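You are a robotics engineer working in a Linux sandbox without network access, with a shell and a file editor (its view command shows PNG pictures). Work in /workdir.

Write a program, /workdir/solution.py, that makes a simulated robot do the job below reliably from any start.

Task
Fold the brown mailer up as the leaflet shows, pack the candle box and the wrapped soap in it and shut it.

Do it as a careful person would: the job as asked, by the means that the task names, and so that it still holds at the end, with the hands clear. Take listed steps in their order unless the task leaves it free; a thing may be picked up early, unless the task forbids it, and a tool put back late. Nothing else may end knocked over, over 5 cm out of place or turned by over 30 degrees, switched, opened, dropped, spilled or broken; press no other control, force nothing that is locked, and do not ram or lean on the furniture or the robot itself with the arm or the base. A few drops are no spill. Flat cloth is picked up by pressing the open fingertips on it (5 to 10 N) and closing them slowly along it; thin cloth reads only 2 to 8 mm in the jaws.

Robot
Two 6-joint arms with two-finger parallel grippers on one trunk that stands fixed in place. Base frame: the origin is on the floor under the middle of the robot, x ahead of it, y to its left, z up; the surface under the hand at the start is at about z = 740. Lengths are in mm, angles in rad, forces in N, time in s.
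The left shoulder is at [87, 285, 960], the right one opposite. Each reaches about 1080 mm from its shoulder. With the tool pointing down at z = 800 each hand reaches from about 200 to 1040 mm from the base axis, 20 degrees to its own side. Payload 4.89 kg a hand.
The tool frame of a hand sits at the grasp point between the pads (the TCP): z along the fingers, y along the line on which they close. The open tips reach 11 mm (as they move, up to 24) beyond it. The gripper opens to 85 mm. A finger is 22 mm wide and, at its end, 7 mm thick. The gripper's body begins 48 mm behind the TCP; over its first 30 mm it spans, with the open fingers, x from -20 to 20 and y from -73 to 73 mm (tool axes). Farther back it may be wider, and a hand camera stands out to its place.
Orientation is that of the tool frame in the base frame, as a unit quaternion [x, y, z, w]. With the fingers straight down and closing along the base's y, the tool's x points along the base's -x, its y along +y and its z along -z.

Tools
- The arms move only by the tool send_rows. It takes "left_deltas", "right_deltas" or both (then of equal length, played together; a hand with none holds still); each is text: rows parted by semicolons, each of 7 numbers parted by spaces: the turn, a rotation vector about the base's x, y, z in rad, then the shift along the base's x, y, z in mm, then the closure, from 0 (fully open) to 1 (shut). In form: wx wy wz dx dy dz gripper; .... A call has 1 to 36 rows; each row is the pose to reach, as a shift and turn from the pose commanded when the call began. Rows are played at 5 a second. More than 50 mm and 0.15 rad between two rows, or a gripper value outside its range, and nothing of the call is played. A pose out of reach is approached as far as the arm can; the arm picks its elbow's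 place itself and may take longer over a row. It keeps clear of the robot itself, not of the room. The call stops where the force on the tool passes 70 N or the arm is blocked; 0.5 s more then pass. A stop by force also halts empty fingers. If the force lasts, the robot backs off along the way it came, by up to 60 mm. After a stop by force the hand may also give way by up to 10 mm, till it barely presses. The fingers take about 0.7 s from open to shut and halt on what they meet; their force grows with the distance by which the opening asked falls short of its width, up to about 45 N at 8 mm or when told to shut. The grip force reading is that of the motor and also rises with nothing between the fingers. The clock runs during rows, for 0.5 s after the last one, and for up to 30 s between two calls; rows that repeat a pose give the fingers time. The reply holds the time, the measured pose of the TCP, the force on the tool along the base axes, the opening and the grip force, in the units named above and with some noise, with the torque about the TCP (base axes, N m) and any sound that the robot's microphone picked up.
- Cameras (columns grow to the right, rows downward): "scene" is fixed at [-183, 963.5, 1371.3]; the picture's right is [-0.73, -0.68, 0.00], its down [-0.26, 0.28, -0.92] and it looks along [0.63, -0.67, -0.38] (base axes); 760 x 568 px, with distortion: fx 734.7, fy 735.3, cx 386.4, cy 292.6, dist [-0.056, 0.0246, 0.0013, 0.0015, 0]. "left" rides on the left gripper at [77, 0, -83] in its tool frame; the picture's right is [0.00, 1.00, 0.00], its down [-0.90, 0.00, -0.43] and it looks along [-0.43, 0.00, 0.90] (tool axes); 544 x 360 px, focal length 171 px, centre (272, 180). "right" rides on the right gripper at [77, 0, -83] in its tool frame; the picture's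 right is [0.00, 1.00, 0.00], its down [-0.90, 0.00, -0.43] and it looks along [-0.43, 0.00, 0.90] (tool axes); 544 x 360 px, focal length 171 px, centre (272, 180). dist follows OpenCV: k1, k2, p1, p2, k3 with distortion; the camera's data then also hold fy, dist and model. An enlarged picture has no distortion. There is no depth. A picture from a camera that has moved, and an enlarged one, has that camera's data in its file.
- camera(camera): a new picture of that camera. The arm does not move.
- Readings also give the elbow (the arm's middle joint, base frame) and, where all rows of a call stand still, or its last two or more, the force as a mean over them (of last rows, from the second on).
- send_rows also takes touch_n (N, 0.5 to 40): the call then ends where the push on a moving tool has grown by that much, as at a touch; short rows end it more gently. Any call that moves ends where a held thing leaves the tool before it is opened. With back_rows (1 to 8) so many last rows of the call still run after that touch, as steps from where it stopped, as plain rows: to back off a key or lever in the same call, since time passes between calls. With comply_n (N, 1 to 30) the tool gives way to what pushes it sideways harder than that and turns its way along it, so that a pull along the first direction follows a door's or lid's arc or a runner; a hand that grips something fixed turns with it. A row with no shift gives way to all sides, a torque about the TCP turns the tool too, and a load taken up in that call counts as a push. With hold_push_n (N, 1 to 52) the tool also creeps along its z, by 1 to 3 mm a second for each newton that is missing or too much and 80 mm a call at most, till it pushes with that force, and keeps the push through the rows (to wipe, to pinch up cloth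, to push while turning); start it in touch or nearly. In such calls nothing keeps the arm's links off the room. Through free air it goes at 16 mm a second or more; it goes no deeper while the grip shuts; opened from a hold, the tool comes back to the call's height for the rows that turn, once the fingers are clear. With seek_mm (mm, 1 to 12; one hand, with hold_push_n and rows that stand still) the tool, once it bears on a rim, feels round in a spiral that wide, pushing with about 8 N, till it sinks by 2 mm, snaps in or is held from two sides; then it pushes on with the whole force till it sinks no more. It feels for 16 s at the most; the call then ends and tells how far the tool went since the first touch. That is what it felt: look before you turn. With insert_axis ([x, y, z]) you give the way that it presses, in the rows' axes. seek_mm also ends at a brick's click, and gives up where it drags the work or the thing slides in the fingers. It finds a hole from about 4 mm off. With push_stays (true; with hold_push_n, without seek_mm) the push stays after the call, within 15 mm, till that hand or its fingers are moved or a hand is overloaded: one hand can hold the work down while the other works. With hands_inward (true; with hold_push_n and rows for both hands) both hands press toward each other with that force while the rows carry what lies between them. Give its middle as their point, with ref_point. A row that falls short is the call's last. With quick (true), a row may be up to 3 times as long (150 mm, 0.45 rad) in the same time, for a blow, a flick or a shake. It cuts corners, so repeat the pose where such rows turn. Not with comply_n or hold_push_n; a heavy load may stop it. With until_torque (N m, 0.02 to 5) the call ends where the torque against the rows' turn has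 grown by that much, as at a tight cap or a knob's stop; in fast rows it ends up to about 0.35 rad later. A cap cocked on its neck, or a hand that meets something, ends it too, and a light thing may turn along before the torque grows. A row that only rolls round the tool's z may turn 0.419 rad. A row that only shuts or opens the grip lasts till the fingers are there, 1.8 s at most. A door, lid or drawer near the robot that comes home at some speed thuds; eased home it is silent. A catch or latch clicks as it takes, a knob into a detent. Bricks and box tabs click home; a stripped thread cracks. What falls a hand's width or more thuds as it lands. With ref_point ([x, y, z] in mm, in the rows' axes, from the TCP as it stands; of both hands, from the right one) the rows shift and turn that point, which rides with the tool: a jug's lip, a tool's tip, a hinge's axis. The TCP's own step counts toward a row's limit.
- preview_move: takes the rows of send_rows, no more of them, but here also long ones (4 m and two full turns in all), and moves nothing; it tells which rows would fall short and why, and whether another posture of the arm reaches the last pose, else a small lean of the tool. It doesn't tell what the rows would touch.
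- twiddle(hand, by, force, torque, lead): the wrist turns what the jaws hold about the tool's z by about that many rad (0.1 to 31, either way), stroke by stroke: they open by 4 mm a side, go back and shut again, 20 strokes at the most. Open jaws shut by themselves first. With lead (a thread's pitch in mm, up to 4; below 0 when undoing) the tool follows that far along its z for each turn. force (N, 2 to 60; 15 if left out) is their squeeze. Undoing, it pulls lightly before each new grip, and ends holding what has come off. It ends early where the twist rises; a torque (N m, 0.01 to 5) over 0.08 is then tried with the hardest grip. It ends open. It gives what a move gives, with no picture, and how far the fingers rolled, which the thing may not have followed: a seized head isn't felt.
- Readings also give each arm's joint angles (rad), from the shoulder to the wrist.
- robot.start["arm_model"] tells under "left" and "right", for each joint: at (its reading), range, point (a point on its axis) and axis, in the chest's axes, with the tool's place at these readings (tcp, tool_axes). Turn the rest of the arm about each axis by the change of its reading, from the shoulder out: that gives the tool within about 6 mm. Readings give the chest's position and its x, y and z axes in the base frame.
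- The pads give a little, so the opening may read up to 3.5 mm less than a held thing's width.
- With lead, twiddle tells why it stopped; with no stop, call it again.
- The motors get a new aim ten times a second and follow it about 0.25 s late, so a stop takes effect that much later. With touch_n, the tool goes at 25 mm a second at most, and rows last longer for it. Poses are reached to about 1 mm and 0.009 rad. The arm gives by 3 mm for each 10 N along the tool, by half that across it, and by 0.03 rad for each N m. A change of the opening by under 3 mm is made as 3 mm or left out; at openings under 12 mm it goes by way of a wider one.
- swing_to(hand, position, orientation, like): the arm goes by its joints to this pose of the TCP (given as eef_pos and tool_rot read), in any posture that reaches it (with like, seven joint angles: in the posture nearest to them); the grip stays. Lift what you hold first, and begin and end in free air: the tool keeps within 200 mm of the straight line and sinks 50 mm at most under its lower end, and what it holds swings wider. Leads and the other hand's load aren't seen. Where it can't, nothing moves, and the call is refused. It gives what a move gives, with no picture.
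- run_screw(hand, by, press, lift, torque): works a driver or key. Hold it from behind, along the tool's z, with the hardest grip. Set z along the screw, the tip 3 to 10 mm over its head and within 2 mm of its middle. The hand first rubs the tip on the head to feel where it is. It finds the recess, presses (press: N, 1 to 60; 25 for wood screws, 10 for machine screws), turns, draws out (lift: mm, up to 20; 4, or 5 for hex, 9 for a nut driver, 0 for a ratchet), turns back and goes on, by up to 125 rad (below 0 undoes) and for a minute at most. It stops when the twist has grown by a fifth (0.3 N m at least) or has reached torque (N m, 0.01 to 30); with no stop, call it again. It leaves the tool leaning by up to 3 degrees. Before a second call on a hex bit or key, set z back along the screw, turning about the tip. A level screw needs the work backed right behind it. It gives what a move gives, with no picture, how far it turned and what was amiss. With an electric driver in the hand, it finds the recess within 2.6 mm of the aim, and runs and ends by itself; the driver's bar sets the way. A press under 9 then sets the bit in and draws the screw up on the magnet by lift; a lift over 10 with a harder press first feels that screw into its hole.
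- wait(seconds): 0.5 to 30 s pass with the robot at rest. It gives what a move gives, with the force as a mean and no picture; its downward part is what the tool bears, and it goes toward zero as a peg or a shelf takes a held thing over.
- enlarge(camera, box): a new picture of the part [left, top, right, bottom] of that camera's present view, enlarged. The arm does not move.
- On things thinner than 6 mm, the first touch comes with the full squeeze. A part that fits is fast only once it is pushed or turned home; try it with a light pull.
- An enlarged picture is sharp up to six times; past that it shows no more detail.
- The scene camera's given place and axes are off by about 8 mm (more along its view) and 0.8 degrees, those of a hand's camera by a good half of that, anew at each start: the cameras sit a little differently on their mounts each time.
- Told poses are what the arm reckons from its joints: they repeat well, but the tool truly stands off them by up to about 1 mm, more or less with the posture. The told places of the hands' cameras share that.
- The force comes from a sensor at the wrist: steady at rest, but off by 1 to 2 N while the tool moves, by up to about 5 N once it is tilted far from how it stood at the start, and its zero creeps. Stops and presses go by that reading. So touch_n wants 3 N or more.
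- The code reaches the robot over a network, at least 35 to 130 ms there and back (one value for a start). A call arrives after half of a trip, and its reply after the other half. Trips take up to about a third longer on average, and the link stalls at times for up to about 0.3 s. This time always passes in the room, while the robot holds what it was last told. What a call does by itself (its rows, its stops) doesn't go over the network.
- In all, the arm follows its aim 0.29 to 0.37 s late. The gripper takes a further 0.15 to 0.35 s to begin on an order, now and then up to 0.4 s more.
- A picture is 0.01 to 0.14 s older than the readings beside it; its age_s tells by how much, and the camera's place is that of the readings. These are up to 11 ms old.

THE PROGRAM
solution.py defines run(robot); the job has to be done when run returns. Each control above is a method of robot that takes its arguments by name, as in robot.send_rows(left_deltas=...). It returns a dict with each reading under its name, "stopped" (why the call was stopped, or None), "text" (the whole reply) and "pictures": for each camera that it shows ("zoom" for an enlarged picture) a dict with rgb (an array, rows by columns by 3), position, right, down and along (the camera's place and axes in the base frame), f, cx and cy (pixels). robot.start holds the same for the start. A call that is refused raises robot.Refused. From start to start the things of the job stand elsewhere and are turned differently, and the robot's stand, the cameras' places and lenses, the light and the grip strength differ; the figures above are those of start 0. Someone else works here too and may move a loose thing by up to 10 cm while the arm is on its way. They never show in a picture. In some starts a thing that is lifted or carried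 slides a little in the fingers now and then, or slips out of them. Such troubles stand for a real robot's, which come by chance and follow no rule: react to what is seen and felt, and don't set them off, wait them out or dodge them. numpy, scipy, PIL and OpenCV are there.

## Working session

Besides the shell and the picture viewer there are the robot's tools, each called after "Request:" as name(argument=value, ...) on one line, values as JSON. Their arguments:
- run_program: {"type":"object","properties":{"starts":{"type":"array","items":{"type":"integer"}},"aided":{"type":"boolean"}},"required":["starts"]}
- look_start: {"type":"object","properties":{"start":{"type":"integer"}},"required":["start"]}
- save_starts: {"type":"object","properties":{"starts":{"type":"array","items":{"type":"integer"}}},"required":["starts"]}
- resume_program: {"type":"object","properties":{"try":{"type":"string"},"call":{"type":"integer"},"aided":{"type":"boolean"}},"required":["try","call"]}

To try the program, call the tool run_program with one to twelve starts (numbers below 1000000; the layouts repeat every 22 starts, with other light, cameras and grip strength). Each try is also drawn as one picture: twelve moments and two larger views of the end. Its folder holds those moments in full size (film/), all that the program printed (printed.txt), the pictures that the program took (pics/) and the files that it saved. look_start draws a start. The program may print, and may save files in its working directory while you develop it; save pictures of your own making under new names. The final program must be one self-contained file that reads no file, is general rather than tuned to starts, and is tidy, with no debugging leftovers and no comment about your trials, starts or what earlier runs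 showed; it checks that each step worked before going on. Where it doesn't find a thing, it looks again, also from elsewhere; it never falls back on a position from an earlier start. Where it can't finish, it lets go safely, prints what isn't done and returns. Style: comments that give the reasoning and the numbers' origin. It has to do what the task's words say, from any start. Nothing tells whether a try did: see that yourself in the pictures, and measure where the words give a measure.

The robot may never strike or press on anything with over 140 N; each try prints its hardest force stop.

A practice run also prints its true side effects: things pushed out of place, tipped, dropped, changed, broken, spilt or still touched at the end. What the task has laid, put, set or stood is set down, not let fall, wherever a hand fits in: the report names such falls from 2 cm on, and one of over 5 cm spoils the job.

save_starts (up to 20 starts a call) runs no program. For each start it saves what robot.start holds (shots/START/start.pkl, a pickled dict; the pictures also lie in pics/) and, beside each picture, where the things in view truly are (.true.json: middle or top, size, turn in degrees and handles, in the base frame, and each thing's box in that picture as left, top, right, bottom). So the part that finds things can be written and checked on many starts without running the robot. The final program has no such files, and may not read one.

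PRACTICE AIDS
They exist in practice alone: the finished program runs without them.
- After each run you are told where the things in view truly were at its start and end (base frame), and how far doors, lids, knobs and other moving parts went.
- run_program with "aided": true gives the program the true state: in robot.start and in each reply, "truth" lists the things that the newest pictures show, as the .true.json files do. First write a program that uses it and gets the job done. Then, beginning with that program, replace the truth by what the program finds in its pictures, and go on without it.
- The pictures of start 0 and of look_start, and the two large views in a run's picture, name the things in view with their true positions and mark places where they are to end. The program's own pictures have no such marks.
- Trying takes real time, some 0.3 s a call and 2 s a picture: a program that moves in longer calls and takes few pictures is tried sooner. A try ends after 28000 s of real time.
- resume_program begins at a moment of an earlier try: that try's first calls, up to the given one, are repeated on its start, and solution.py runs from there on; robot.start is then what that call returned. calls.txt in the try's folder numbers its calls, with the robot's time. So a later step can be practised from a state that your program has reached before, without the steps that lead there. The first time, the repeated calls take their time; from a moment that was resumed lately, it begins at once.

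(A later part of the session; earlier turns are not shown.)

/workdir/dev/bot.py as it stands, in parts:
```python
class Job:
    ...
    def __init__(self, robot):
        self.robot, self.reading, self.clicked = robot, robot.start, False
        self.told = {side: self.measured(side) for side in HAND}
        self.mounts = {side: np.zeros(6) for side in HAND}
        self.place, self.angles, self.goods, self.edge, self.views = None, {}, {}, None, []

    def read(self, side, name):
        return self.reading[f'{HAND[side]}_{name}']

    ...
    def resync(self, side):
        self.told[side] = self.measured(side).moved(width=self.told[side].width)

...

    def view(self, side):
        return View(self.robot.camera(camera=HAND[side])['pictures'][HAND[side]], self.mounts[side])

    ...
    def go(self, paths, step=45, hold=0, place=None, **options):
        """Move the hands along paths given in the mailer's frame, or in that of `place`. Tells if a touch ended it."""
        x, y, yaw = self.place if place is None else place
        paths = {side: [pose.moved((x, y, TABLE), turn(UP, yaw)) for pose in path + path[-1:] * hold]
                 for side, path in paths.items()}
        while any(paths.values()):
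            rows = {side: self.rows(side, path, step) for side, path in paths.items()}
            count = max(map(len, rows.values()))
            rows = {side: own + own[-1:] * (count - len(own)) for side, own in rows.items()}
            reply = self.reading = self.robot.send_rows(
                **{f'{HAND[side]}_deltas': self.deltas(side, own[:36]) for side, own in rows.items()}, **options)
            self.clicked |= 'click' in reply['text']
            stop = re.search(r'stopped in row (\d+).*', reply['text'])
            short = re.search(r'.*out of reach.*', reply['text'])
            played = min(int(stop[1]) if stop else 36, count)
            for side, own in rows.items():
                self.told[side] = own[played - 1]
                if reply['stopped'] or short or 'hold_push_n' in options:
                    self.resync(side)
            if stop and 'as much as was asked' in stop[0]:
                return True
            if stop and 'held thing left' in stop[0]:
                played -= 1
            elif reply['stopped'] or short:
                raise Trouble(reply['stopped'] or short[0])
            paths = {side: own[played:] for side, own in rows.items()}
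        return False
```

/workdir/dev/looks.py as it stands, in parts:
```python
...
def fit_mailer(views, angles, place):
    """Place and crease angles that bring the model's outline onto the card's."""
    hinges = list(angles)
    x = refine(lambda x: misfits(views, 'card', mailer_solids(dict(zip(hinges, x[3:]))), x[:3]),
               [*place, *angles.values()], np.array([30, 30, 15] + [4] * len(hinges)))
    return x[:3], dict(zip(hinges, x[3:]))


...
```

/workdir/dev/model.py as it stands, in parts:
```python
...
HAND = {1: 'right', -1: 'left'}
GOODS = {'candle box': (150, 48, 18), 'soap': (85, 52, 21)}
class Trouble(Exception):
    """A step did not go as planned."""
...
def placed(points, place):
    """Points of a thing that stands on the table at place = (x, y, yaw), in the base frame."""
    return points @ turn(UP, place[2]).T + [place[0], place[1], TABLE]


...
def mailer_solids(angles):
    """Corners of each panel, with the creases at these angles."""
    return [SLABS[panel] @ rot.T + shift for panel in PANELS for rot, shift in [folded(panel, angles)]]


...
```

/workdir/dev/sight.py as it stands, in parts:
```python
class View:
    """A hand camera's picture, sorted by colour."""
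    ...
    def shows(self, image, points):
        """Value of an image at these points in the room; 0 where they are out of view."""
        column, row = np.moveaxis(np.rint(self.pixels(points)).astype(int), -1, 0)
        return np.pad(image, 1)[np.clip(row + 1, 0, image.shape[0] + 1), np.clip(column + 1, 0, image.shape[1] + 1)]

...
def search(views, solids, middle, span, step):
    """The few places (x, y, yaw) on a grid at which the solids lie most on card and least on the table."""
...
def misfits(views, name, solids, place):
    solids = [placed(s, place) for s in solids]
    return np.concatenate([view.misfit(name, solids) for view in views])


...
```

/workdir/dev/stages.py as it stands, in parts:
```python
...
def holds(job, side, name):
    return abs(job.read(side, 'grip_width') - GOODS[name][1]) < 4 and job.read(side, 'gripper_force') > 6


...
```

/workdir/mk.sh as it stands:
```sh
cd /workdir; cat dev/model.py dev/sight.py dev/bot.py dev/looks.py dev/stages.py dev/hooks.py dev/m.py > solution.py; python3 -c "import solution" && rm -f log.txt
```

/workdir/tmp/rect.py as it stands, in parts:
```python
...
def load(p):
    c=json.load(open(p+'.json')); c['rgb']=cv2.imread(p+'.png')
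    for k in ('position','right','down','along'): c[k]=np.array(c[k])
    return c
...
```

```bash
cd /workdir && python3 - <<'E'
import json,glob
for s in range(22):
    T={}
    for f in glob.glob(f'shots/{s}/**/*.true.json',recursive=True):
        d=json.load(open(f)); d=d if isinstance(d,list) else d.get('things',d)
        for t in d:
            if 'centre' in t: T[t['name']]=t
    print(s,' | '.join('%s %s y%.0f%s'%(n.replace('brown ','').replace('wrapped ',''),[int(v) for v in t['centre'][:2]],t.get('yaw',0),'' if any(k in n for k in('mailer','soap','candle')) else ' '+str([int(v) for v in t.get('size',[])])) for n,t in sorted(T.items())))
E
sed -n 17,22p runs/048_start9/calls.txt | cut -c1-400
```

```text
0 mailer [760, 44] y-64 | mailer back wall [844, 85] y0 | mailer front wall [676, 4] y0 | mailer left back ear [785, 203] y0 | mailer left front ear [620, 124] y0 | mailer left inner wall [669, 233] y0 | mailer left outer wall [699, 170] y0 | mailer left wall top [684, 202] y0 | mailer right back ear [900, -35] y0 | mailer right front ear [735, -115] y0 | mailer right inner wall [850, -144] y0 | mailer right outer wall [820, -82] y0 | mailer right wall top [836, -113] y0 | candle box [778, 467] y83 | soap [661, -410] y5
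1 mailer [719, 64] y-27 | mailer back wall [761, 147] y0 | mailer front wall [677, -19] y0 | mailer left back ear [642, 206] y0 | mailer left front ear [559, 42] y0 | mailer left inner wall [532, 159] y0 | mailer left lid wing [695, 284] y0 | mailer left outer wall [594, 127] y0 | mailer left wall top [563, 143] y0 | mailer lid [802, 229] y0 | mailer right front ear [795, -78] y0 | candle box [608, 369] y70 | soap [740, -285] y83
2 mailer [634, -88] y-100 | mailer back wall [726, -104] y0 | mailer front wall [542, -72] y0 | mailer left back ear [747, 26] y0 | mailer left front ear [567, 59] y0 | mailer left inner wall [671, 118] y0 | mailer left outer wall [658, 50] y0 | mailer left wall top [665, 84] y0 | mailer right back ear [701, -234] y0 | mailer right front ear [520, -202] y0 | mailer right inner wall [597, -294] y0 | mailer right outer wall [609, -226] y0 | mailer right wall top [603, -260] y0 | candle box [610, 306] y125 | soap [623, -494] y11
3 mailer [747, -68] y-107 | mailer front wall [658, -41] y0 | mailer left back ear [872, 33] y0 | mailer left front ear [697, 85] y0 | mailer left inner wall [807, 132] y0 | mailer left outer wall [787, 66] y0 | mailer left wall top [797, 100] y0 | mailer right back ear [796, -221] y0 | mailer right front ear [621, -168] y0 | mailer right inner wall [687, -268] y0 | mailer right lid wing [890, -236] y0 | mailer right outer wall [706, -202] y0 | mailer right wall top [696, -235] y0 | candle box [787, 336] y-164 | soap [636, -421] y-142
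4 mailer [789, -66] y42 | mailer back wall [727, 4] y0 | mailer front wall [850, -135] y0 | mailer left back ear [629, -85] y0 | mailer left front ear [750, -222] y0 | mailer left inner wall [632, -204] y0 | mailer left lid wing [575, -7] y0 | mailer left outer wall [684, -158] y0 | mailer left wall top [658, -182] y0 | candle box [800, 417] y-3 | soap [833, -317] y-118
5 mailer [771, -32] y-45 | mailer front wall [706, -98] y0 | mailer left back ear [741, 127] y0 | mailer left front ear [612, -4] y0 | mailer left inner wall [622, 115] y0 | mailer left lid wing [816, 185] y0 | mailer left outer wall [672, 67] y0 | mailer left wall top [647, 91] y0 | mailer right front ear [801, -190] y0 | mailer right inner wall [920, -179] y0 | mailer right outer wall [871, -130] y0 | mailer right wall top [895, -155] y0 | candle box [810, 338] y134 | soap [783, -397] y175
6 mailer [723, 77] y-99 | mailer back wall [815, 63] y0 | mailer front wall [631, 91] y0 | mailer left back ear [833, 194] y0 | mailer left front ear [652, 221] y0 | mailer left inner wall [754, 284] y0 | mailer left outer wall [744, 215] y0 | mailer left wall top [749, 250] y0 | mailer right back ear [794, -68] y0 | mailer right front ear [613, -40] y0 | mailer right inner wall [692, -130] y0 | mailer right outer wall [702, -62] y0 | mailer right wall top [697, -96] y0 | candle box [856, 368] y-36 | soap [705, -262] y-110
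7 mailer [655, -25] y3 | mailer back wall [650, 68] y0 | mailer front wall [661, -117] y0 | mailer left back ear [518, 59] y0 | mailer left front ear [529, -124] y0 | mailer left inner wall [447, -37] y0 | mailer left lid wing [524, 153] y0 | mailer left outer wall [516, -33] y0 | mailer left wall top [481, -35] y0 | mailer lid [644, 159] y0 | mailer right back ear [782, 75] y0 | mailer right lid wing [765, 167] y0 | mailer tuck flap [639, 247] y0 | candle box [717, 411] y-152 | soap [703, -387] y-78
8 mailer [751, 10] y-128 | mailer back wall [824, -48] y0 | mailer front wall [678, 68] y0 | mailer left front ear [762, 171] y0 | mailer left outer wall [838, 119] y0 | mailer lid [896, -105] y0 | mailer right back ear [741, -151] y0 | mailer right front ear [597, -37] y0 | mailer right inner wall [621, -154] y0 | mailer right lid wing [821, -200] y0 | mailer right outer wall [664, -100] y0 | mailer right wall top [642, -127] y0 | mailer tuck flap [964, -160] y0 | candle box [1009, 254] y-123 | soap [844, -429] y54
9 mailer [805, -85] y152 | mailer back wall [762, -168] y0 | mailer front wall [849, -3] y0 | mailer left back ear [879, -229] y0 | mailer left lid wing [825, -306] y0 | mailer lid [719, -248] y0 | mailer right back ear [645, -104] y0 | mailer right front ear [732, 58] y0 | mailer right inner wall [621, 13] y0 | mailer right lid wing [612, -193] y0 | mailer right outer wall [682, -20] y0 | mailer right wall top [651, -3] y0 | mailer tuck flap [678, -326] y0 | candle box [683, 271] y146 | soap [816, -378] y169
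10 mailer [646, 32] y-72 | mailer front wall [558, 2] y0 | mailer left back ear [691, 186] y0 | mailer left front ear [517, 129] y0 | mailer left inner wall [580, 230] y0 | mailer left lid wing [784, 204] y0 | mailer left outer wall [602, 165] y0 | mailer left wall top [591, 198] y0 | mailer right back ear [775, -65] y0 | mailer right front ear [601, -123] y0 | mailer right inner wall [712, -167] y0 | mailer right outer wall [690, -101] y0 | mailer right wall top [701, -134] y0 | candle box [645, 362] y-120 | soap [587, -336] y-48
11 mailer [695, -66] y-111 | mailer front wall [609, -32] y0 | mailer left back ear [829, 24] y0 | mailer left front ear [658, 91] y0 | mailer left inner wall [771, 129] y0 | mailer left outer wall [746, 65] y0 | mailer left wall top [759, 97] y0 | mailer right back ear [733, -222] y0 | mailer right front ear [562, -156] y0 | mailer right inner wall [620, -261] y0 | mailer right lid wing [825, -245] y0 | mailer right outer wall [645, -196] y0 | mailer right wall top [632, -229] y0 | candle box [629, 284] y164 | soap [600, -354] y57
12 mailer [718, -58] y-89 | mailer back wall [811, -57] y0 | mailer front wall [625, -59] y0 | mailer left back ear [808, 75] y0 | mailer left front ear [625, 73] y0 | mailer left inner wall [715, 151] y0 | mailer left outer wall [716, 82] y0 | mailer left wall top [716, 117] y0 | mailer right back ear [812, -189] y0 | mailer right front ear [628, -192] y0 | mailer right inner wall [721, -267] y0 | mailer right outer wall [720, -198] y0 | mailer right wall top [721, -233] y0 | candle box [653, 309] y6 | soap [651, -369] y-175
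13 mailer [646, -84] y-110 | mailer back wall [733, -115] y0 | mailer front wall [558, -52] y0 | mailer left back ear [777, 10] y0 | mailer left front ear [604, 72] y0 | mailer left inner wall [716, 113] y0 | mailer left outer wall [693, 48] y0 | mailer left wall top [705, 81] y0 | mailer right back ear [687, -239] y0 | mailer right front ear [515, -177] y0 | mailer right inner wall [575, -281] y0 | mailer right outer wall [598, -215] y0 | mailer right wall top [587, -248] y0 | candle box [817, 97] y101 | soap [666, -493] y69
14 mailer [703, -55] y-60 | mailer front wall [622, -100] y0 | mailer right back ear [848, -124] y0 | mailer right front ear [688, -215] y0 | mailer right inner wall [806, -236] y0 | mailer right outer wall [772, -176] y0 | mailer right wall top [789, -207] y0 | candle box [786, 345] y49 | soap [730, -339] y-148
15 mailer [745, -247] y-27 | mailer back wall [787, -164] y0 | mailer front wall [703, -330] y0 | mailer left back ear [668, -106] y0 | mailer left front ear [586, -270] y0 | mailer left inner wall [558, -154] y0 | mailer left lid wing [720, -28] y0 | mailer left outer wall [620, -185] y0 | mailer left wall top [589, -169] y0 | mailer lid [827, -82] y0 | mailer right front ear [822, -389] y0 | mailer right outer wall [870, -310] y0 | mailer tuck flap [867, -4] y0 | candle box [756, 214] y-121 | soap [653, -505] y-61
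16 mailer [842, 71] y40 | mailer back wall [783, 142] y0 | mailer front wall [901, -1] y0 | mailer left back ear [682, 57] y0 | mailer left front ear [799, -84] y0 | mailer left inner wall [681, -63] y0 | mailer left lid wing [631, 137] y0 | mailer left outer wall [734, -19] y0 | mailer left wall top [707, -41] y0 | candle box [790, 405] y13 | soap [839, -248] y5
17 mailer [724, -54] y-119 | mailer right back ear [740, -215] y0 | mailer right front ear [580, -125] y0 | mailer right inner wall [622, -237] y0 | mailer right outer wall [656, -176] y0 | mailer right wall top [639, -207] y0 | candle box [766, 314] y67 | soap [691, -358] y-14
18 mailer [754, -55] y27 | mailer back wall [712, 28] y0 | mailer front wall [796, -137] y0 | mailer left back ear [595, -33] y0 | mailer left front ear [678, -196] y0 | mailer left inner wall [568, -150] y0 | mailer left lid wing [563, 56] y0 | mailer left outer wall [629, -118] y0 | mailer left wall top [598, -134] y0 | mailer lid [671, 110] y0 | mailer right back ear [831, 87] y0 | mailer right lid wing [777, 165] y0 | mailer tuck flap [631, 188] y0 | candle box [704, 380] y57 | soap [782, -321] y27
19 mailer [737, -8] y-115 | mailer back wall [822, -48] y0 | mailer front wall [653, 31] y0 | mailer left front ear [710, 150] y0 | mailer left inner wall [826, 181] y0 | mailer left outer wall [796, 118] y0 | mailer left wall top [811, 150] y0 | mailer right back ear [764, -167] y0 | mailer right front ear [598, -90] y0 | mailer right inner wall [649, -198] y0 | mailer right lid wing [854, -196] y0 | mailer right outer wall [678, -135] y0 | mailer right wall top [663, -167] y0 | candle box [812, 371] y121 | soap [885, -399] y42
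20 mailer [638, 19] y30 | mailer back wall [592, 99] y0 | mailer front wall [685, -62] y0 | mailer left back ear [478, 32] y0 | mailer left front ear [570, -127] y0 | mailer left inner wall [457, -86] y0 | mailer left lid wing [441, 119] y0 | mailer left outer wall [517, -51] y0 | mailer left wall top [487, -69] y0 | mailer lid [546, 178] y0 | mailer right back ear [707, 164] y0 | mailer right lid wing [650, 239] y0 | mailer tuck flap [502, 254] y0 | candle box [597, 497] y-63 | soap [580, -265] y-45
21 mailer [665, -72] y-105 | mailer back wall [755, -97] y0 | mailer front wall [576, -48] y0 | mailer left back ear [789, 31] y0 | mailer left front ear [612, 80] y0 | mailer left inner wall [721, 129] y0 | mailer left outer wall [702, 63] y0 | mailer left wall top [711, 96] y0 | mailer right back ear [718, -224] y0 | mailer right front ear [541, -176] y0 | mailer right inner wall [610, -274] y0 | mailer right outer wall [628, -207] y0 | mailer right wall top [619, -241] y0 | candle box [722, 259] y-45 | soap [735, -425] y142
17 28.9 s send_rows
18 31.5 s send_rows
19 33.2 s send_rows
20 34.2 s send_rows
21 36.2 s send_rows
```

View /workdir/start0/pics/000_scene.png

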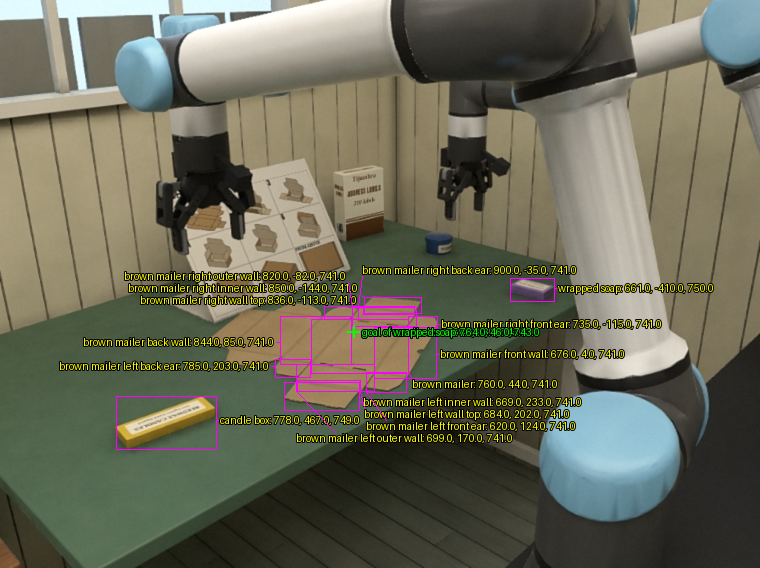

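```bash
cd /workdir && cat dev/chk.py tmp/v.py tmp/sheet.py; ls runs/048_start16 runs/048_start16/pics | head -70
```

```text
import sys; sys.path.insert(0,'/workdir/dev')
from model import *
import kin
np.set_printoptions(precision=1,suppress=True,linewidth=200)
def nm(n): return n if isinstance(n,str) else n[0]+('R' if n[1]>0 else 'L')
def cloud(p,parts=('padp','padm','body')):
    g=kin.gripper(p.width); return np.vstack([g[k] for k in parts])@p.rot.T+p.point
def clear(p,ang,touch=(),table=True,k=3):
    """clearances; for panels in touch the pads are left out"""
    A=cloud(p); B=cloud(p,('body',)); out={}
    for n in PANELS:
        r,t=folded(n,ang); out[nm(n)]=kin.panel_dist(B if n in touch else A,r,t+r@[0,0,1.5],np.array(PANELS[n][3],float))
        if n in touch: out[nm(n)+'(pad)']=kin.panel_dist(cloud(p,('padp','padm')),r,t+r@[0,0,1.5],np.array(PANELS[n][3],float))
    if table: out['table']=(B if 'table' in touch else A)[:,2].min()
    return out
def show(p,ang,touch=(),table=True,k=4):
    o=clear(p,ang,touch,table); return ' '.join('%s=%.0f'%x for x in sorted(o.items(),key=lambda x:x[1])[:k])
MW=turn(UP,-90)
def arm(side,p,cx=675,q=None):
    a=kin.Arm(HAND[side]); P=MW@p.point+[cx,0,740]; q,e=a.ik(P,MW@p.rot,q,n=80); return q,e,a.caps(q)
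def arms(pl,pr,cx=675):
    ql,el,cl=arm(-1,pl,cx); qr,er,cr=arm(1,pr,cx)
    d=min(kin.segd(a[0],a[1],b[0],b[1])-a[2]-b[2] for a in cl for b in cr)
    from scipy.spatial import cKDTree
    g=cKDTree(cloud(pl)).query(cloud(pr))[0].min()
    return 'errL %.0f errR %.0f arm-arm %.0f grip-grip %.0f'%(el,er,d,g)
import sys,time,pickle,json
exec(open('/workdir/dev/model.py').read()); exec(open('/workdir/dev/sight.py').read())
np.set_printoptions(precision=1,suppress=True,linewidth=200)
def draw(v,rgb,solids,k=2):
    im=cv2.resize(np.ascontiguousarray(rgb[...,::-1]),None,fx=k,fy=k,interpolation=cv2.INTER_CUBIC)
    for s in solids:
        h=cv2.convexHull(((v.pixels(s)+.5)*k*16-8).astype(np.int32)); cv2.polylines(im,[h],True,(255,255,0),1,cv2.LINE_AA,4)
    for n,c in (('card',(0,0,255)),('soap',(0,255,255)),('candle box',(255,0,255))):
        for p in v.borders[n]: cv2.circle(im,tuple(((p+.5)*k-.5).round().astype(int)),1,c,-1)
    return im
exec(open('/workdir/dev/looks.py').read())
import cv2,numpy as np,glob,sys,os
# usage: sheet.py [run] [pattern] [cols] [width] [from] [to]
a=sys.argv[1:]
run=a[0] if a and a[0]!='-' else sorted(glob.glob('runs/*'),key=lambda s:int(s[5:].split('_')[0]))[-1]
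if not run.startswith('runs'): run=glob.glob('runs/%03d_*'%int(run))[0]
pat=a[1] if len(a)>1 else 'zoom'
cols=int(a[2]) if len(a)>2 else 3
W=int(a[3]) if len(a)>3 else 500
f=sorted(glob.glob(run+'/film/*.png')) if pat=='film' else sorted(glob.glob(run+'/pics/*%s*.png'%pat))
if len(a)>4: f=f[int(a[4]):int(a[5]) if len(a)>5 else None]
ims=[]
H=None
for x in f:
    i=cv2.imread(x); H=H or int(W*i.shape[0]/i.shape[1]); i=cv2.resize(i,(W,H),interpolation=cv2.INTER_AREA); cv2.putText(i,os.path.basename(x)[:-4],(4,16),0,.55,(0,0,255),2); ims.append(i)
while len(ims)%cols: ims.append(ims[0]*0)
cv2.imwrite('tmp/a.png',np.vstack([np.hstack(ims[k:k+cols]) for k in range(0,len(ims),cols)])); print(run,len(f))
runs/048_start16:
calls.txt
film
film.png
log.txt
looks.pkl
pics
printed.txt
solution.py
states.pkl

runs/048_start16/pics:
000_left.json
000_left.png
000_right.json
000_right.png
000_scene.json
000_scene.png
002_right.json
002_right.png
003_left.json
003_left.png
006_right.json
006_right.png
025_right.json
025_right.png
026_left.json
026_left.png
035_right.json
035_right.png
036_left.json
036_left.png
045_right.json
045_right.png
046_left.json
046_left.png
055_right.json
055_right.png
056_left.json
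056_left.png
059_right.json
059_right.png
060_left.json
060_left.png
063_right.json
063_right.png
064_left.json
064_left.png
066_right.json
066_right.png
067_left.json
067_left.png
087_right.json
087_right.png
088_left.json
088_left.png
121_right.json
121_right.png
122_left.json
122_left.png
132_right.json
132_right.png
133_left.json
133_left.png
148_right.json
148_right.png
149_left.json
149_left.png
165_right.json
165_right.png
```

```bash
cd /workdir && sed -n '/STEP 9 /,/STEP 13/p' runs/048_start7/log.txt | cut -c1-170; sed -n '/STEP 5 /,/STEP 6/p' runs/048_start7/log.txt | cut -c1-170
```

```text
STEP 9 fold_side 1 from call 126 t=289
  grip_front:2 #127 l[-45 -66 38] F[-0 -1 0] w59 g0 (-0) d[0 -1 0] 
  grip_front:3 #128 l[-46 -61 39] F[0 -1 1] w3 g42 (-0) d[-3 0 0] F=90
  grip_front:5 #129 l[-46 -61 39] F[2 -4 8] w3 g41 (-0) d[-3 0 0] 
  crease_side:6 #130 l[-48 -61 50] F[0 -1 -0] w3 g42 | r[225 -8 31] F[-1 -1 -0] w85 g0 d[-3 0 0] F=87 Lo=4
  crease_side:8 #131 r[196 -8 30] F[-1 -1 -1] w85 g0 (-1) d[-3 0 0] 
  crease_side:9 #132 l[-45 -60 39] F[-2 -2 7] w3 g42 (-1) d[-3 1 0] Rt=2 F=90 Ro=4
  crease_side:10 #133 r[151 -9 115] F[0 -1 -2] w85 g0 (7) d[-2 1 0] Ri=8 Rt=9 Ro=40 Rfe=86
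  crease_side:11 #134 r[51 -8 83] F[1 -2 5] w76 g2 (6) d[-3 2 0] Ri=11 Rt=49 Ro=90 Rfe=90 Rbe=98
  crease_side:12 #135 r[160 -8 104] F[-1 -2 -1] w75 g0 (7) d[-3 2 0] Rt=22 Ro=47 Rfe=86 Rbe=84
  press_ears:1 #136 l[-46 -60 40] F[-0 -1 -0] w40 g0 (-1) d[-3 2 0] F=76 Rfe=84
  press_ears:2 #137 l[-109 -1 70] F[0 -1 0] w80 g0 (-1) d[-3 2 0] 
  press_ears:3 #138 l[-109 1 51] F[-0 -1 6] w20 g0 (-1) d[-3 2 0] Rfe=88
  press_ears:4 #139 l[-109 1 50] F[-0 -2 21] w21 g0 (-1) d[-3 2 0] Rbe=86
  roll_side:2 #140 r[210 -9 72] F[-1 -2 -1] w65 g0 (16) d[-3 2 0] F=92 B=92
  roll_side:4 #141 r[93 -8 51] F[0 -0 3] w48 g1 (20) d[-3 2 0] Rt=70 Ri=43 Ro=90 Rbe=90
  roll_side:4 #142 r[100 -9 20] F[-1 -1 1] w34 g1 (20) d[-3 2 0] Ri=91
  latch:2 #143 r[100 36 22] F[-1 -3 -0] w34 g1 (19) d[-2 4 1] Ri=96 Rt=67 Lw=-2
  latch:4 #144 r[104 37 20] F[-3 -2 -0] w9 g47 (20) d[-1 3 1] Ri=112
  latch:5 #145 r[104 37 20] F[-1 -1 0] w24 g0 (20) d[-1 3 1] Ri=106
  latch:6 #146 r[111 37 20] F[-10 -3 11] w26 g7 (20) d[-1 3 1] Ri=111 Rt=69
  latch:9 #147 r[111 37 18] F[-9 -3 30] w25 g5 (19) d[-1 3 1] 
  latch:9 #148 r[111 36 18] F[-6 -6 43] w25 g4 (20) d[-1 3 1] Lfe=82
  latch:9 #149 r[111 36 18] F[-5 -6 48] w25 g4 (20) d[-1 3 1] Rt=71
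  latch:9 #150 r[111 36 17] F[-4 -5 55] w25 g3 (20) d[-1 3 1] Ri=109
  latch:9 #151 r[111 36 16] F[-4 -5 60] w24 g3 (20) d[-1 3 1] 
      >> heard: click, click
      >> stopped in row 3 (right hand): the force on the tool passed its limit at 96 N (the readings are from after the stop); the commanded pose is now the measured one
  latch:9 #152 r[111 36 14] F[0 -1 4] w24 g0 (6) d[0 5 1] Ri=86 Rt=94 Lbe=84 B=91
  latch:14 #153 r[105 38 19] F[-0 -2 -1] w24 g0 (6) d[1 4 0] Lfe=80
  latch:15 #154 r[105 -12 84] F[-1 -2 -1] w40 g0 (6) d[1 4 0] 
  let_up:1 #155 l[-108 3 61] F[1 -1 -1] w20 g0 (-1) d[0 5 0] 
  let_up:2 #156 l[-109 2 170] F[1 -0 -0] w20 g0 (-1) d[0 5 0] 
  look:2 #157 r[290 -30 208] F[-0 -1 0] w85 g0 | l[-290 -30 210] F[1 -0 -0] w85 g0 d[0 5 0] 
  LOOK look 635.0 2.2 -89.6 err 1.0 0.2 0.4 F=90/91 L=-0/-2 Rbe=90/90 Lbe=89/83 Rfe=90/90 Lfe=90/80 B=89/90 Ro=90/90 Rt=95/94 Ri=85/86
STEP 10 fold_side -1 from call 159 t=374
  grip_front:2 #160 r[44 -66 37] F[-1 -1 -0] w59 g0 (-0) d[0 -1 -0] 
  grip_front:3 #161 r[45 -62 37] F[-1 -1 -0] w3 g41 (-0) d[0 -0 -0] F=90
  grip_front:5 #162 r[44 -61 37] F[1 -3 8] w3 g42 (-0) d[0 -0 -0] 
  crease_side:6 #163 r[49 -61 42] F[0 -2 3] w3 g42 | l[-226 -8 30] F[-0 -0 -1] w85 g0 d[1 -0 -0] 
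  crease_side:8 #164 l[-196 -8 30] F[-0 -0 -0] w85 g0 (2) d[1 -0 -0] 
  crease_side:9 #165 r[45 -61 37] F[0 -1 4] w3 g41 (-1) d[1 1 -0] Lt=2 Lo=5
  crease_side:10 #166 l[-151 -8 116] F[-1 -0 -1] w85 g0 (5) d[1 1 -0] Li=8 Lt=9 Lo=42 Lfe=85 Lbe=86
  crease_side:11 #167 l[-51 -8 83] F[-1 -1 5] w76 g2 (5) d[1 1 -0] Li=10 Lt=51 Lo=90 Lfe=90 Lbe=90
  crease_side:12 #168 l[-161 -8 104] F[0 -1 -1] w75 g0 (5) d[0 1 -0] Lt=23 Lo=47 Lfe=86 Lbe=86
  roll_side:2 #169 l[-210 -8 72] F[0 -1 -0] w65 g0 (5) d[0 1 -0] 
  roll_side:4 #170 l[-93 -9 50] F[0 -1 2] w48 g1 (5) d[1 1 -0] Lt=97 Li=10 Lo=90 Lfe=90 Lbe=90
  roll_side:4 #171 l[-99 -8 21] F[2 -0 3] w34 g1 (5) d[0 1 -0] Li=57 Lt=99
  latch:2 #172 l[-99 36 21] F[0 -2 0] w34 g1 (8) d[0 1 -0] Li=60
  latch:4 #173 l[-105 37 23] F[-4 -4 6] w10 g19 (5) d[0 1 -0] Li=109 Lt=71
  latch:5 #174 l[-105 37 20] F[-2 -1 0] w24 g0 (7) d[0 -0 -0] Li=103 Lt=76
      >> heard: click, click
  latch:6 #175 l[-113 37 17] F[1 -2 6] w25 g3 (3) d[0 -0 1] Li=99 Lt=82
  latch:9 #176 l[-112 37 14] F[2 -5 28] w25 g1 (4) d[0 -0 1] Li=86 Lt=94
  latch:14 #177 l[-104 37 21] F[-2 -2 -1] w24 g0 (2) d[0 -0 -0] 
  latch:15 #178 l[-105 -14 85] F[-2 -1 -0] w40 g0 (1) d[0 -0 -0] 
  let_go:2 #179 r[45 -62 36] F[-1 -1 -0] w40 g0 (0) d[0 -0 -0] 
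  let_go:3 #180 r[83 -62 118] F[-1 -1 -1] w40 g0 (-0) d[0 -0 -0] 
  look:2 #181 r[290 -30 208] F[-1 -1 -1] w85 g0 | l[-289 -30 211] F[1 -0 -1] w85 g0 d[0 -0 -0] 
  LOOK look 636.6 2.1 -89.6 err 1.6 0.1 0.4 F=89/90 L=1/-1 Rbe=90/90 Lbe=90/90 Rfe=90/90 Lfe=90/90 B=89/90 Ro=90/90 Rt=95/94 Ri=85/86 Lo=93/90 Lt=85/94 Li=85/86
STEP 11 pack candle box from call 183 t=440
  take:4 #184 l[-1 -0 127] F[-0 -1 0] w85 g0 (-0) d[0 -2 -0] 
  take:17 #186 l[0 -0 30] F[-1 -0 0] w80 g0 (-0) d[0 -2 -0] 
  take:18 #187 l[-0 -0 8] F[-1 0 -0] w80 g0 (-0) d[0 -2 -0] 
  take:19 #188 l[-0 -0 7] F[-1 -0 0] w48 g18 (-0) d[0 -2 -0] 
      * candle box [717.0, 410.0, 750.0] -> [717.0, 410.0, 840.0] -152.0 tilt 0
  pack:3 #189 l[-1 -0 98] F[-1 1 -1] w48 g18 (-0) d[0 -2 -0] 
      * candle box [717.0, 410.0, 840.0] -> [632.0, 2.0, 840.0] 90.0 tilt 0
  pack:6 #190 l[-0 -4 97] F[0 -1 -1] w48 g18 (-0) d[0 -2 -0] 
      * candle box [632.0, 2.0, 840.0] -> [632.0, 2.0, 771.0] 90.0 tilt 0
  pack:7 #191 l[-0 -4 28] F[0 -1 -1] w48 g17 (-0) d[0 -2 -0] 
      * candle box [632.0, 2.0, 771.0] -> [632.0, 2.0, 756.0] 90.0 tilt 1
  set_down:1 #192 l[-0 -4 14] F[0 -1 -0] w48 g10 (-0) d[1 -1 -0] 
  set_down:3 #193 l[-0 -4 15] F[0 -1 1] w54 g0 (-0) d[1 -3 -0] B=88
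  set_down:4 #194 l[-0 -4 115] F[0 -0 -0] w54 g0 (-1) d[1 -2 -0] 
  pack:10 #196 l[-190 -14 135] F[1 -1 -0] w54 g0 (-0) d[1 -2 -0] 
  look:2 #197 r[290 -30 208] F[-0 -1 -0] w85 g0 | l[-290 -30 210] F[0 -1 -0] w85 g0 d[1 -2 -0] 
  LOOK look 636.0 1.4 -89.5 err 1.0 0.4 0.5 F=89/89 L=1/-2 Rbe=90/90 Lbe=90/90 Rfe=90/90 Lfe=90/90 B=88/89 Ro=90/90 Rt=95/94 Ri=85/86 Lo=93/90 Lt=85/94 Li=85/86
STEP 12 pack soap from call 199 t=469
  take:4 #200 r[-1 0 128] F[0 -1 -0] w85 g0 (-1) d[0 -1 -1] 
  take:17 #202 r[-0 -0 31] F[0 -1 0] w80 g0 (-0) d[0 -1 -1] 
  take:18 #203 r[-0 -0 8] F[0 -1 0] w80 g0 (-0) d[0 -1 -1] 
  take:19 #204 r[-0 -0 9] F[0 -1 -0] w52 g17 (-0) d[0 -1 -1] 
      * soap [606.0, -404.0, 751.0] -> [606.0, -403.0, 842.0] -78.0 tilt 0
  pack:3 #205 r[-1 0 99] F[0 0 -1] w52 g17 (-1) d[0 -1 -1] 
      * soap [606.0, -403.0, 842.0] -> [630.0, 1.0, 841.0] -90.0 tilt 0
  pack:6 #206 r[-1 -6 99] F[1 -1 -1] w52 g16 (-1) d[0 -1 -1] 
      * soap [630.0, 1.0, 841.0] -> [630.0, 0.0, 791.0] -90.0 tilt 0
  pack:7 #207 r[-1 -6 48] F[0 -1 -1] w52 g17 (-0) d[0 -1 -1] 
      * soap [630.0, 0.0, 791.0] -> [630.0, 0.0, 776.0] -90.0 tilt 0
  set_down:1 #208 r[-1 -6 33] F[0 -0 -1] w52 g16 (-1) d[0 -1 -1] 
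  set_down:3 #209 r[-1 -6 34] F[0 -0 0] w58 g0 (-0) d[0 -1 -1] 
  set_down:4 #210 r[-0 -6 134] F[0 -0 -0] w58 g0 (-1) d[0 -1 -1] 
  pack:10 #212 r[190 -16 154] F[-0 -1 -0] w58 g0 (-0) d[0 -1 -1] 
  look:2 #213 r[290 -30 208] F[-0 -0 -1] w85 g0 | l[-290 -30 210] F[-0 -0 -0] w85 g0 d[0 -1 -1] 
  LOOK look 636.0 1.6 -89.4 err 1.0 0.6 0.6 F=89/89 L=1/-2 Rbe=90/90 Lbe=90/90 Rfe=90/90 Lfe=90/90 B=88/89 Ro=90/90 Rt=95/94 Ri=85/86 Lo=93/90 Lt=85/94 Li=85/86
STEP 13 fold_wing -1 from call 215 t=496
STEP 5 fold_back from call 62 t=127
  grip_front:2 #63 l[-45 -66 38] F[-1 -0 -0] w60 g0 (-0) d[-1 -1 -1] 
  grip_front:3 #64 l[-45 -62 38] F[-1 -0 -0] w3 g42 (-0) d[-1 -1 0] F=90
  grip_front:5 #65 l[-45 -61 38] F[-2 -2 8] w3 g42 (-0) d[-2 0 0] 
  fold_back:4 #66 l[-54 -61 69] F[-1 -1 -1] w3 g42 | r[97 283 40] F[-1 -2 -1] w85 g0 d[-5 -1 0] F=87 Lo=2 Lt=2
  fold_back:6 #67 r[42 268 39] F[-1 -2 -1] w85 g0 (-1) d[-5 -1 -1] Li=2
  fold_back:7 #68 l[-45 -61 38] F[-4 -2 9] w3 g42 (-2) d[-2 1 0] F=92 B=2
  let_go:2 #69 l[-46 -61 40] F[-0 0 -1] w40 g0 (-1) d[-2 0 0] F=76
  let_go:3 #70 l[-83 -63 115] F[-1 0 -1] w40 g0 (-2) d[-3 0 0] 
  hold_down:1 #71 l[-50 -17 6] F[-0 -0 0] w71 g0 (-2) d[-4 -1 1] 
  bear_down:1 #72 l[-49 -17 2] F[-2 -6 33] w72 g14 (-2) d[-4 -1 1] L=2
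  fold_back:10 #73 r[32 45 240] F[-1 -1 -0] w85 g0 (32) d[-5 1 1] B=92 L=10
  fold_back:11 #74 r[32 232 152] F[-1 -2 -2] w85 g0 (32) d[-5 1 1] B=40
  let_up:1 #76 l[-50 -17 21] F[-0 -1 -1] w69 g0 (-2) d[-5 0 1] 
  let_up:2 #77 l[-50 -17 121] F[1 -1 -1] w69 g0 (-2) d[-5 0 2] 
  hold_down:1 #78 l[-205 0 10] F[-0 -0 -0] w84 g0 (-1) d[-5 0 2] 
  bear_down:1 #79 l[-205 0 6] F[0 -4 30] w86 g6 (-1) d[-6 1 2] 
  fold_back:14 #80 r[57 11 201] F[-1 -2 -1] w0 g38 (33) d[-6 1 2] L=7 B=104
  fold_back:15 #81 r[60 -3 197] F[-1 -1 -1] w0 g38 (33) d[-6 1 2] B=108
  fold_back:16 #82 r[30 43 50] F[0 1 1] w0 g38 (33) d[-6 1 2] B=121
  fold_back:17 #83 r[30 23 37] F[-1 10 18] w0 g38 (33) d[-5 -2 1] B=145 Lbe=-18 Rbe=-18
  fold_back:18 #84 r[220 119 151] F[-0 -1 -1] w0 g38 (33) d[-5 -2 1] Lbe=-6 Rbe=-6 B=77
  let_up:1 #85 l[-205 0 15] F[0 -0 -0] w84 g0 (-1) d[-5 -2 1] 
  let_up:2 #86 l[-205 -0 126] F[-0 -0 -1] w84 g0 (-1) d[-5 -2 1] 
  look:2 #87 r[289 -30 210] F[-0 -0 0] w85 g0 | l[-290 -30 210] F[1 -0 -1] w84 g0 d[-5 -2 1] 
  LOOK look 541.1 1.9 -84.6 err 1.1 -0.1 0.4 F=75/75 L=1/1 Rbe=-6/-6 Lbe=-6/-6 Rfe=-2/-3 Lfe=-4/-3 B=77/77
STEP 6 slide_in from call 89 t=197
```

```bash
cd /workdir && cp -r dev old/dev2 && python3 - <<'E'
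import re
def sub(f,a,b,n=1):
    s=open(f).read(); assert s.count(a)>=1,(f,a); open(f,'w').write(s.replace(a,b) if n==0 else s.replace(a,b,n))
B='dev/bot.py'
sub(B,"""        self.place, self.angles, self.goods, self.edge, self.views = None, {}, {}, None, []
""","""        self.place, self.angles, self.goods, self.edge, self.views = np.array([680.0, 0, -90]), {}, {}, None, []
        self.load = None
""")
sub(B,"""    def view(self, side):""","""    def holds(self, side, name):
        return abs(self.read(side, 'grip_width') - GOODS[name][1]) < 4 and self.read(side, 'gripper_force') > 5

    def view(self, side):""")
sub(B,"""            short = re.search(r'.*out of reach.*', reply['text'])
""","""            short = re.findall(r'short by ([\\d.]+) mm and ([\\d.]+) rad', reply['text'])
""")
sub(B,"""                if reply['stopped'] or short or 'hold_push_n' in options:
                    self.resync(side)
""","""                if reply['stopped'] or short or 'hold_push_n' in options:
                    self.resync(side)
            if self.load and not self.holds(*self.load[:2]):
                self.load = None
                raise Trouble('it has slipped out of the fingers')
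""")
sub(B,"""            elif reply['stopped'] or short:
                raise Trouble(reply['stopped'] or short[0])
""","""            elif reply['stopped']:
                raise Trouble(reply['stopped'])
            if any(float(mm) > 15 or float(rad) > 0.2 for mm, rad in short):
                raise Trouble('a pose is out of reach')
""")
E
grep -h "out of reach" runs/*/log.txt runs/*/printed.txt 2>/dev/null | cut -c1-260 | sed 's/[0-9.]\+/N/g' | sort | uniq -c | sort -rn | head -20
python3 - <<'E'
import os; os.chdir('/workdir')
exec(open('tmp/v.py').read())
def green_share(views,angles,place):
    mix=np.random.default_rng(0).dirichlet
    pts=placed(np.vstack([mix(np.full(len(s),0.3),40)@s for s in mailer_solids(angles)]),place)
    return np.mean([v.shows(v.masks['table'],pts) for v in views])
for run in ('048_start16','048_start7','048_start8','047_start20'):
    R=pickle.load(open(f'runs/{run}/looks.pkl','rb'))
    for r in R:
        if r['fn']=='calibrate' or r['true'] is None: continue
        views=[View(p,r['mounts'][s]) for p,s in zip(r['pics'][-2:],HAND)]
        A={h:a for h,a in r['A'].items()}
        t=time.time(); place,ang=fit_mailer(views,{},r['true']) if r['n']<62 and abs(A.get('front',0))<5 else fit_mailer(views,A,r['true']); t=time.time()-t
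        m=abs(misfits(views,'card',mailer_solids(ang),place)); w=place+[25,0,10]; m2=abs(misfits(views,'card',mailer_solids(ang),w))
        print(run,r['n'],'green %.3f/%.3f'%(green_share(views,ang,place),green_share(views,ang,w)),'inl',(m<3).sum(),(m2<3).sum(),'of',len(m),'near',(m<25).sum(),(m2<25).sum(),'%.1fs'%t)
E
```

```text
      2    >> ['right hand out of reach, approached as far as the arm can: row N (row N: joint N at its end (N is at the shoulder); short by N mm and N rad)']
      2    >> ["right hand out of reach, approached as far as the arm can: row N (row N: the arm would meet the robot's body; short by N mm and N rad)"]
      1 TROUBLE left hand out of reach, approached as far as the arm can: row N (row N: joint N at its end (N is at the shoulder); short by N mm and N rad)
      1    >> ['left hand out of reach, approached as far as the arm can: row N (row N: joint N at its end (N is at the shoulder); short by N mm and N rad)']
      1    >> ["left hand out of reach, approached as far as the arm can: row N (row N: the arm would meet the robot's body; short by N mm and N rad)"]
      1    >> ["left hand out of reach, approached as far as the arm can: row N (row N: the arm can't take that pose from this posture; short by N mm and N rad)", 'stops so far: N, the hardest at N N']
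      1       >> left hand out of reach, approached as far as the arm can: row N (row N: joint N at its end (N is at the shoulder); short by N mm and N rad)
048_start16 3 green 0.007/0.109 inl 335 104 of 539 near 434 429 0.2s
048_start16 21 green 0.001/0.074 inl 384 171 of 506 near 457 452 0.1s
048_start16 29 green 0.000/0.044 inl 335 139 of 438 near 396 396 0.1s
048_start16 37 green 0.001/0.092 inl 345 132 of 454 near 377 371 0.1s
048_start16 45 green 0.000/0.090 inl 397 166 of 467 near 423 413 0.1s
048_start16 70 green 0.000/0.105 inl 416 174 of 468 near 425 380 0.4s
048_start16 97 green 0.000/0.067 inl 331 143 of 349 near 336 293 0.4s
048_start16 106 green 0.000/0.077 inl 318 149 of 357 near 328 283 0.4s
048_start16 120 green 0.000/0.057 inl 357 149 of 391 near 365 324 0.4s
048_start16 134 green 0.000/0.053 inl 360 153 of 398 near 374 323 0.4s
048_start16 167 green 0.000/0.029 inl 407 163 of 436 near 421 400 0.5s
048_start16 191 green 0.000/0.026 inl 340 102 of 366 near 350 332 0.3s
048_start16 207 green 0.000/0.026 inl 353 110 of 396 near 376 351 0.3s
048_start16 223 green 0.000/0.027 inl 359 107 of 389 near 368 344 0.4s
048_start16 234 green 0.000/0.032 inl 395 104 of 445 near 413 383 0.7s
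048_start16 245 green 0.000/0.066 inl 391 86 of 447 near 425 386 0.5s
048_start16 261 green 0.000/0.140 inl 454 60 of 506 near 469 462 0.5s
048_start16 279 green 0.000/0.079 inl 310 65 of 386 near 335 312 0.3s
048_start7 3 green 0.003/0.119 inl 535 178 of 638 near 600 602 0.2s
048_start7 21 green 0.006/0.058 inl 371 172 of 444 near 418 418 0.1s
048_start7 29 green 0.006/0.120 inl 365 152 of 460 near 405 399 0.1s
048_start7 37 green 0.004/0.127 inl 377 161 of 488 near 420 405 0.1s
048_start7 62 green 0.000/0.103 inl 494 199 of 572 near 509 477 0.5s
048_start7 89 green 0.000/0.061 inl 406 146 of 470 near 435 384 0.5s
048_start7 98 green 0.000/0.064 inl 469 185 of 491 near 473 428 0.4s
048_start7 112 green 0.000/0.049 inl 474 170 of 500 near 477 446 0.5s
048_start7 126 green 0.000/0.046 inl 470 151 of 497 near 473 440 0.6s
048_start7 159 green 0.000/0.027 inl 410 161 of 435 near 418 401 0.4s
048_start7 183 green 0.000/0.026 inl 357 114 of 377 near 362 345 0.4s
048_start7 199 green 0.000/0.028 inl 361 114 of 384 near 366 348 0.3s
048_start7 215 green 0.000/0.029 inl 375 117 of 392 near 376 360 0.4s
048_start7 226 green 0.000/0.031 inl 366 69 of 403 near 373 354 0.5s
048_start7 237 green 0.000/0.066 inl 357 59 of 390 near 363 355 0.7s
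048_start7 253 green 0.000/0.143 inl 412 52 of 444 near 414 410 0.5s
048_start7 271 green 0.000/0.116 inl 409 47 of 458 near 412 414 0.5s
048_start8 3 green 0.001/0.102 inl 292 158 of 416 near 395 400 0.2s
048_start8 21 green 0.015/0.104 inl 312 148 of 400 near 376 373 0.2s
048_start8 29 green 0.015/0.114 inl 332 176 of 467 near 426 414 0.3s
047_start20 3 green 0.001/0.103 inl 411 119 of 578 near 487 484 0.1s
047_start20 30 green 0.004/0.060 inl 352 139 of 419 near 362 362 0.1s
047_start20 39 green 0.000/0.062 inl 380 155 of 448 near 400 400 0.1s
047_start20 48 green 0.000/0.046 inl 382 191 of 488 near 416 417 0.1s
047_start20 57 green 0.000/0.060 inl 362 142 of 442 near 390 390 0.1s
047_start20 66 green 0.000/0.091 inl 369 156 of 462 near 370 368 0.4s
047_start20 75 green 0.001/0.086 inl 384 169 of 475 near 396 387 0.4s
047_start20 93 green 0.000/0.104 inl 416 186 of 504 near 432 413 0.4s
047_start20 109 green 0.001/0.099 inl 408 179 of 498 near 418 386 0.4s
047_start20 136 green 0.000/0.062 inl 331 138 of 424 near 349 286 0.4s
047_start20 145 green 0.000/0.076 inl 459 182 of 490 near 460 411 0.4s
```

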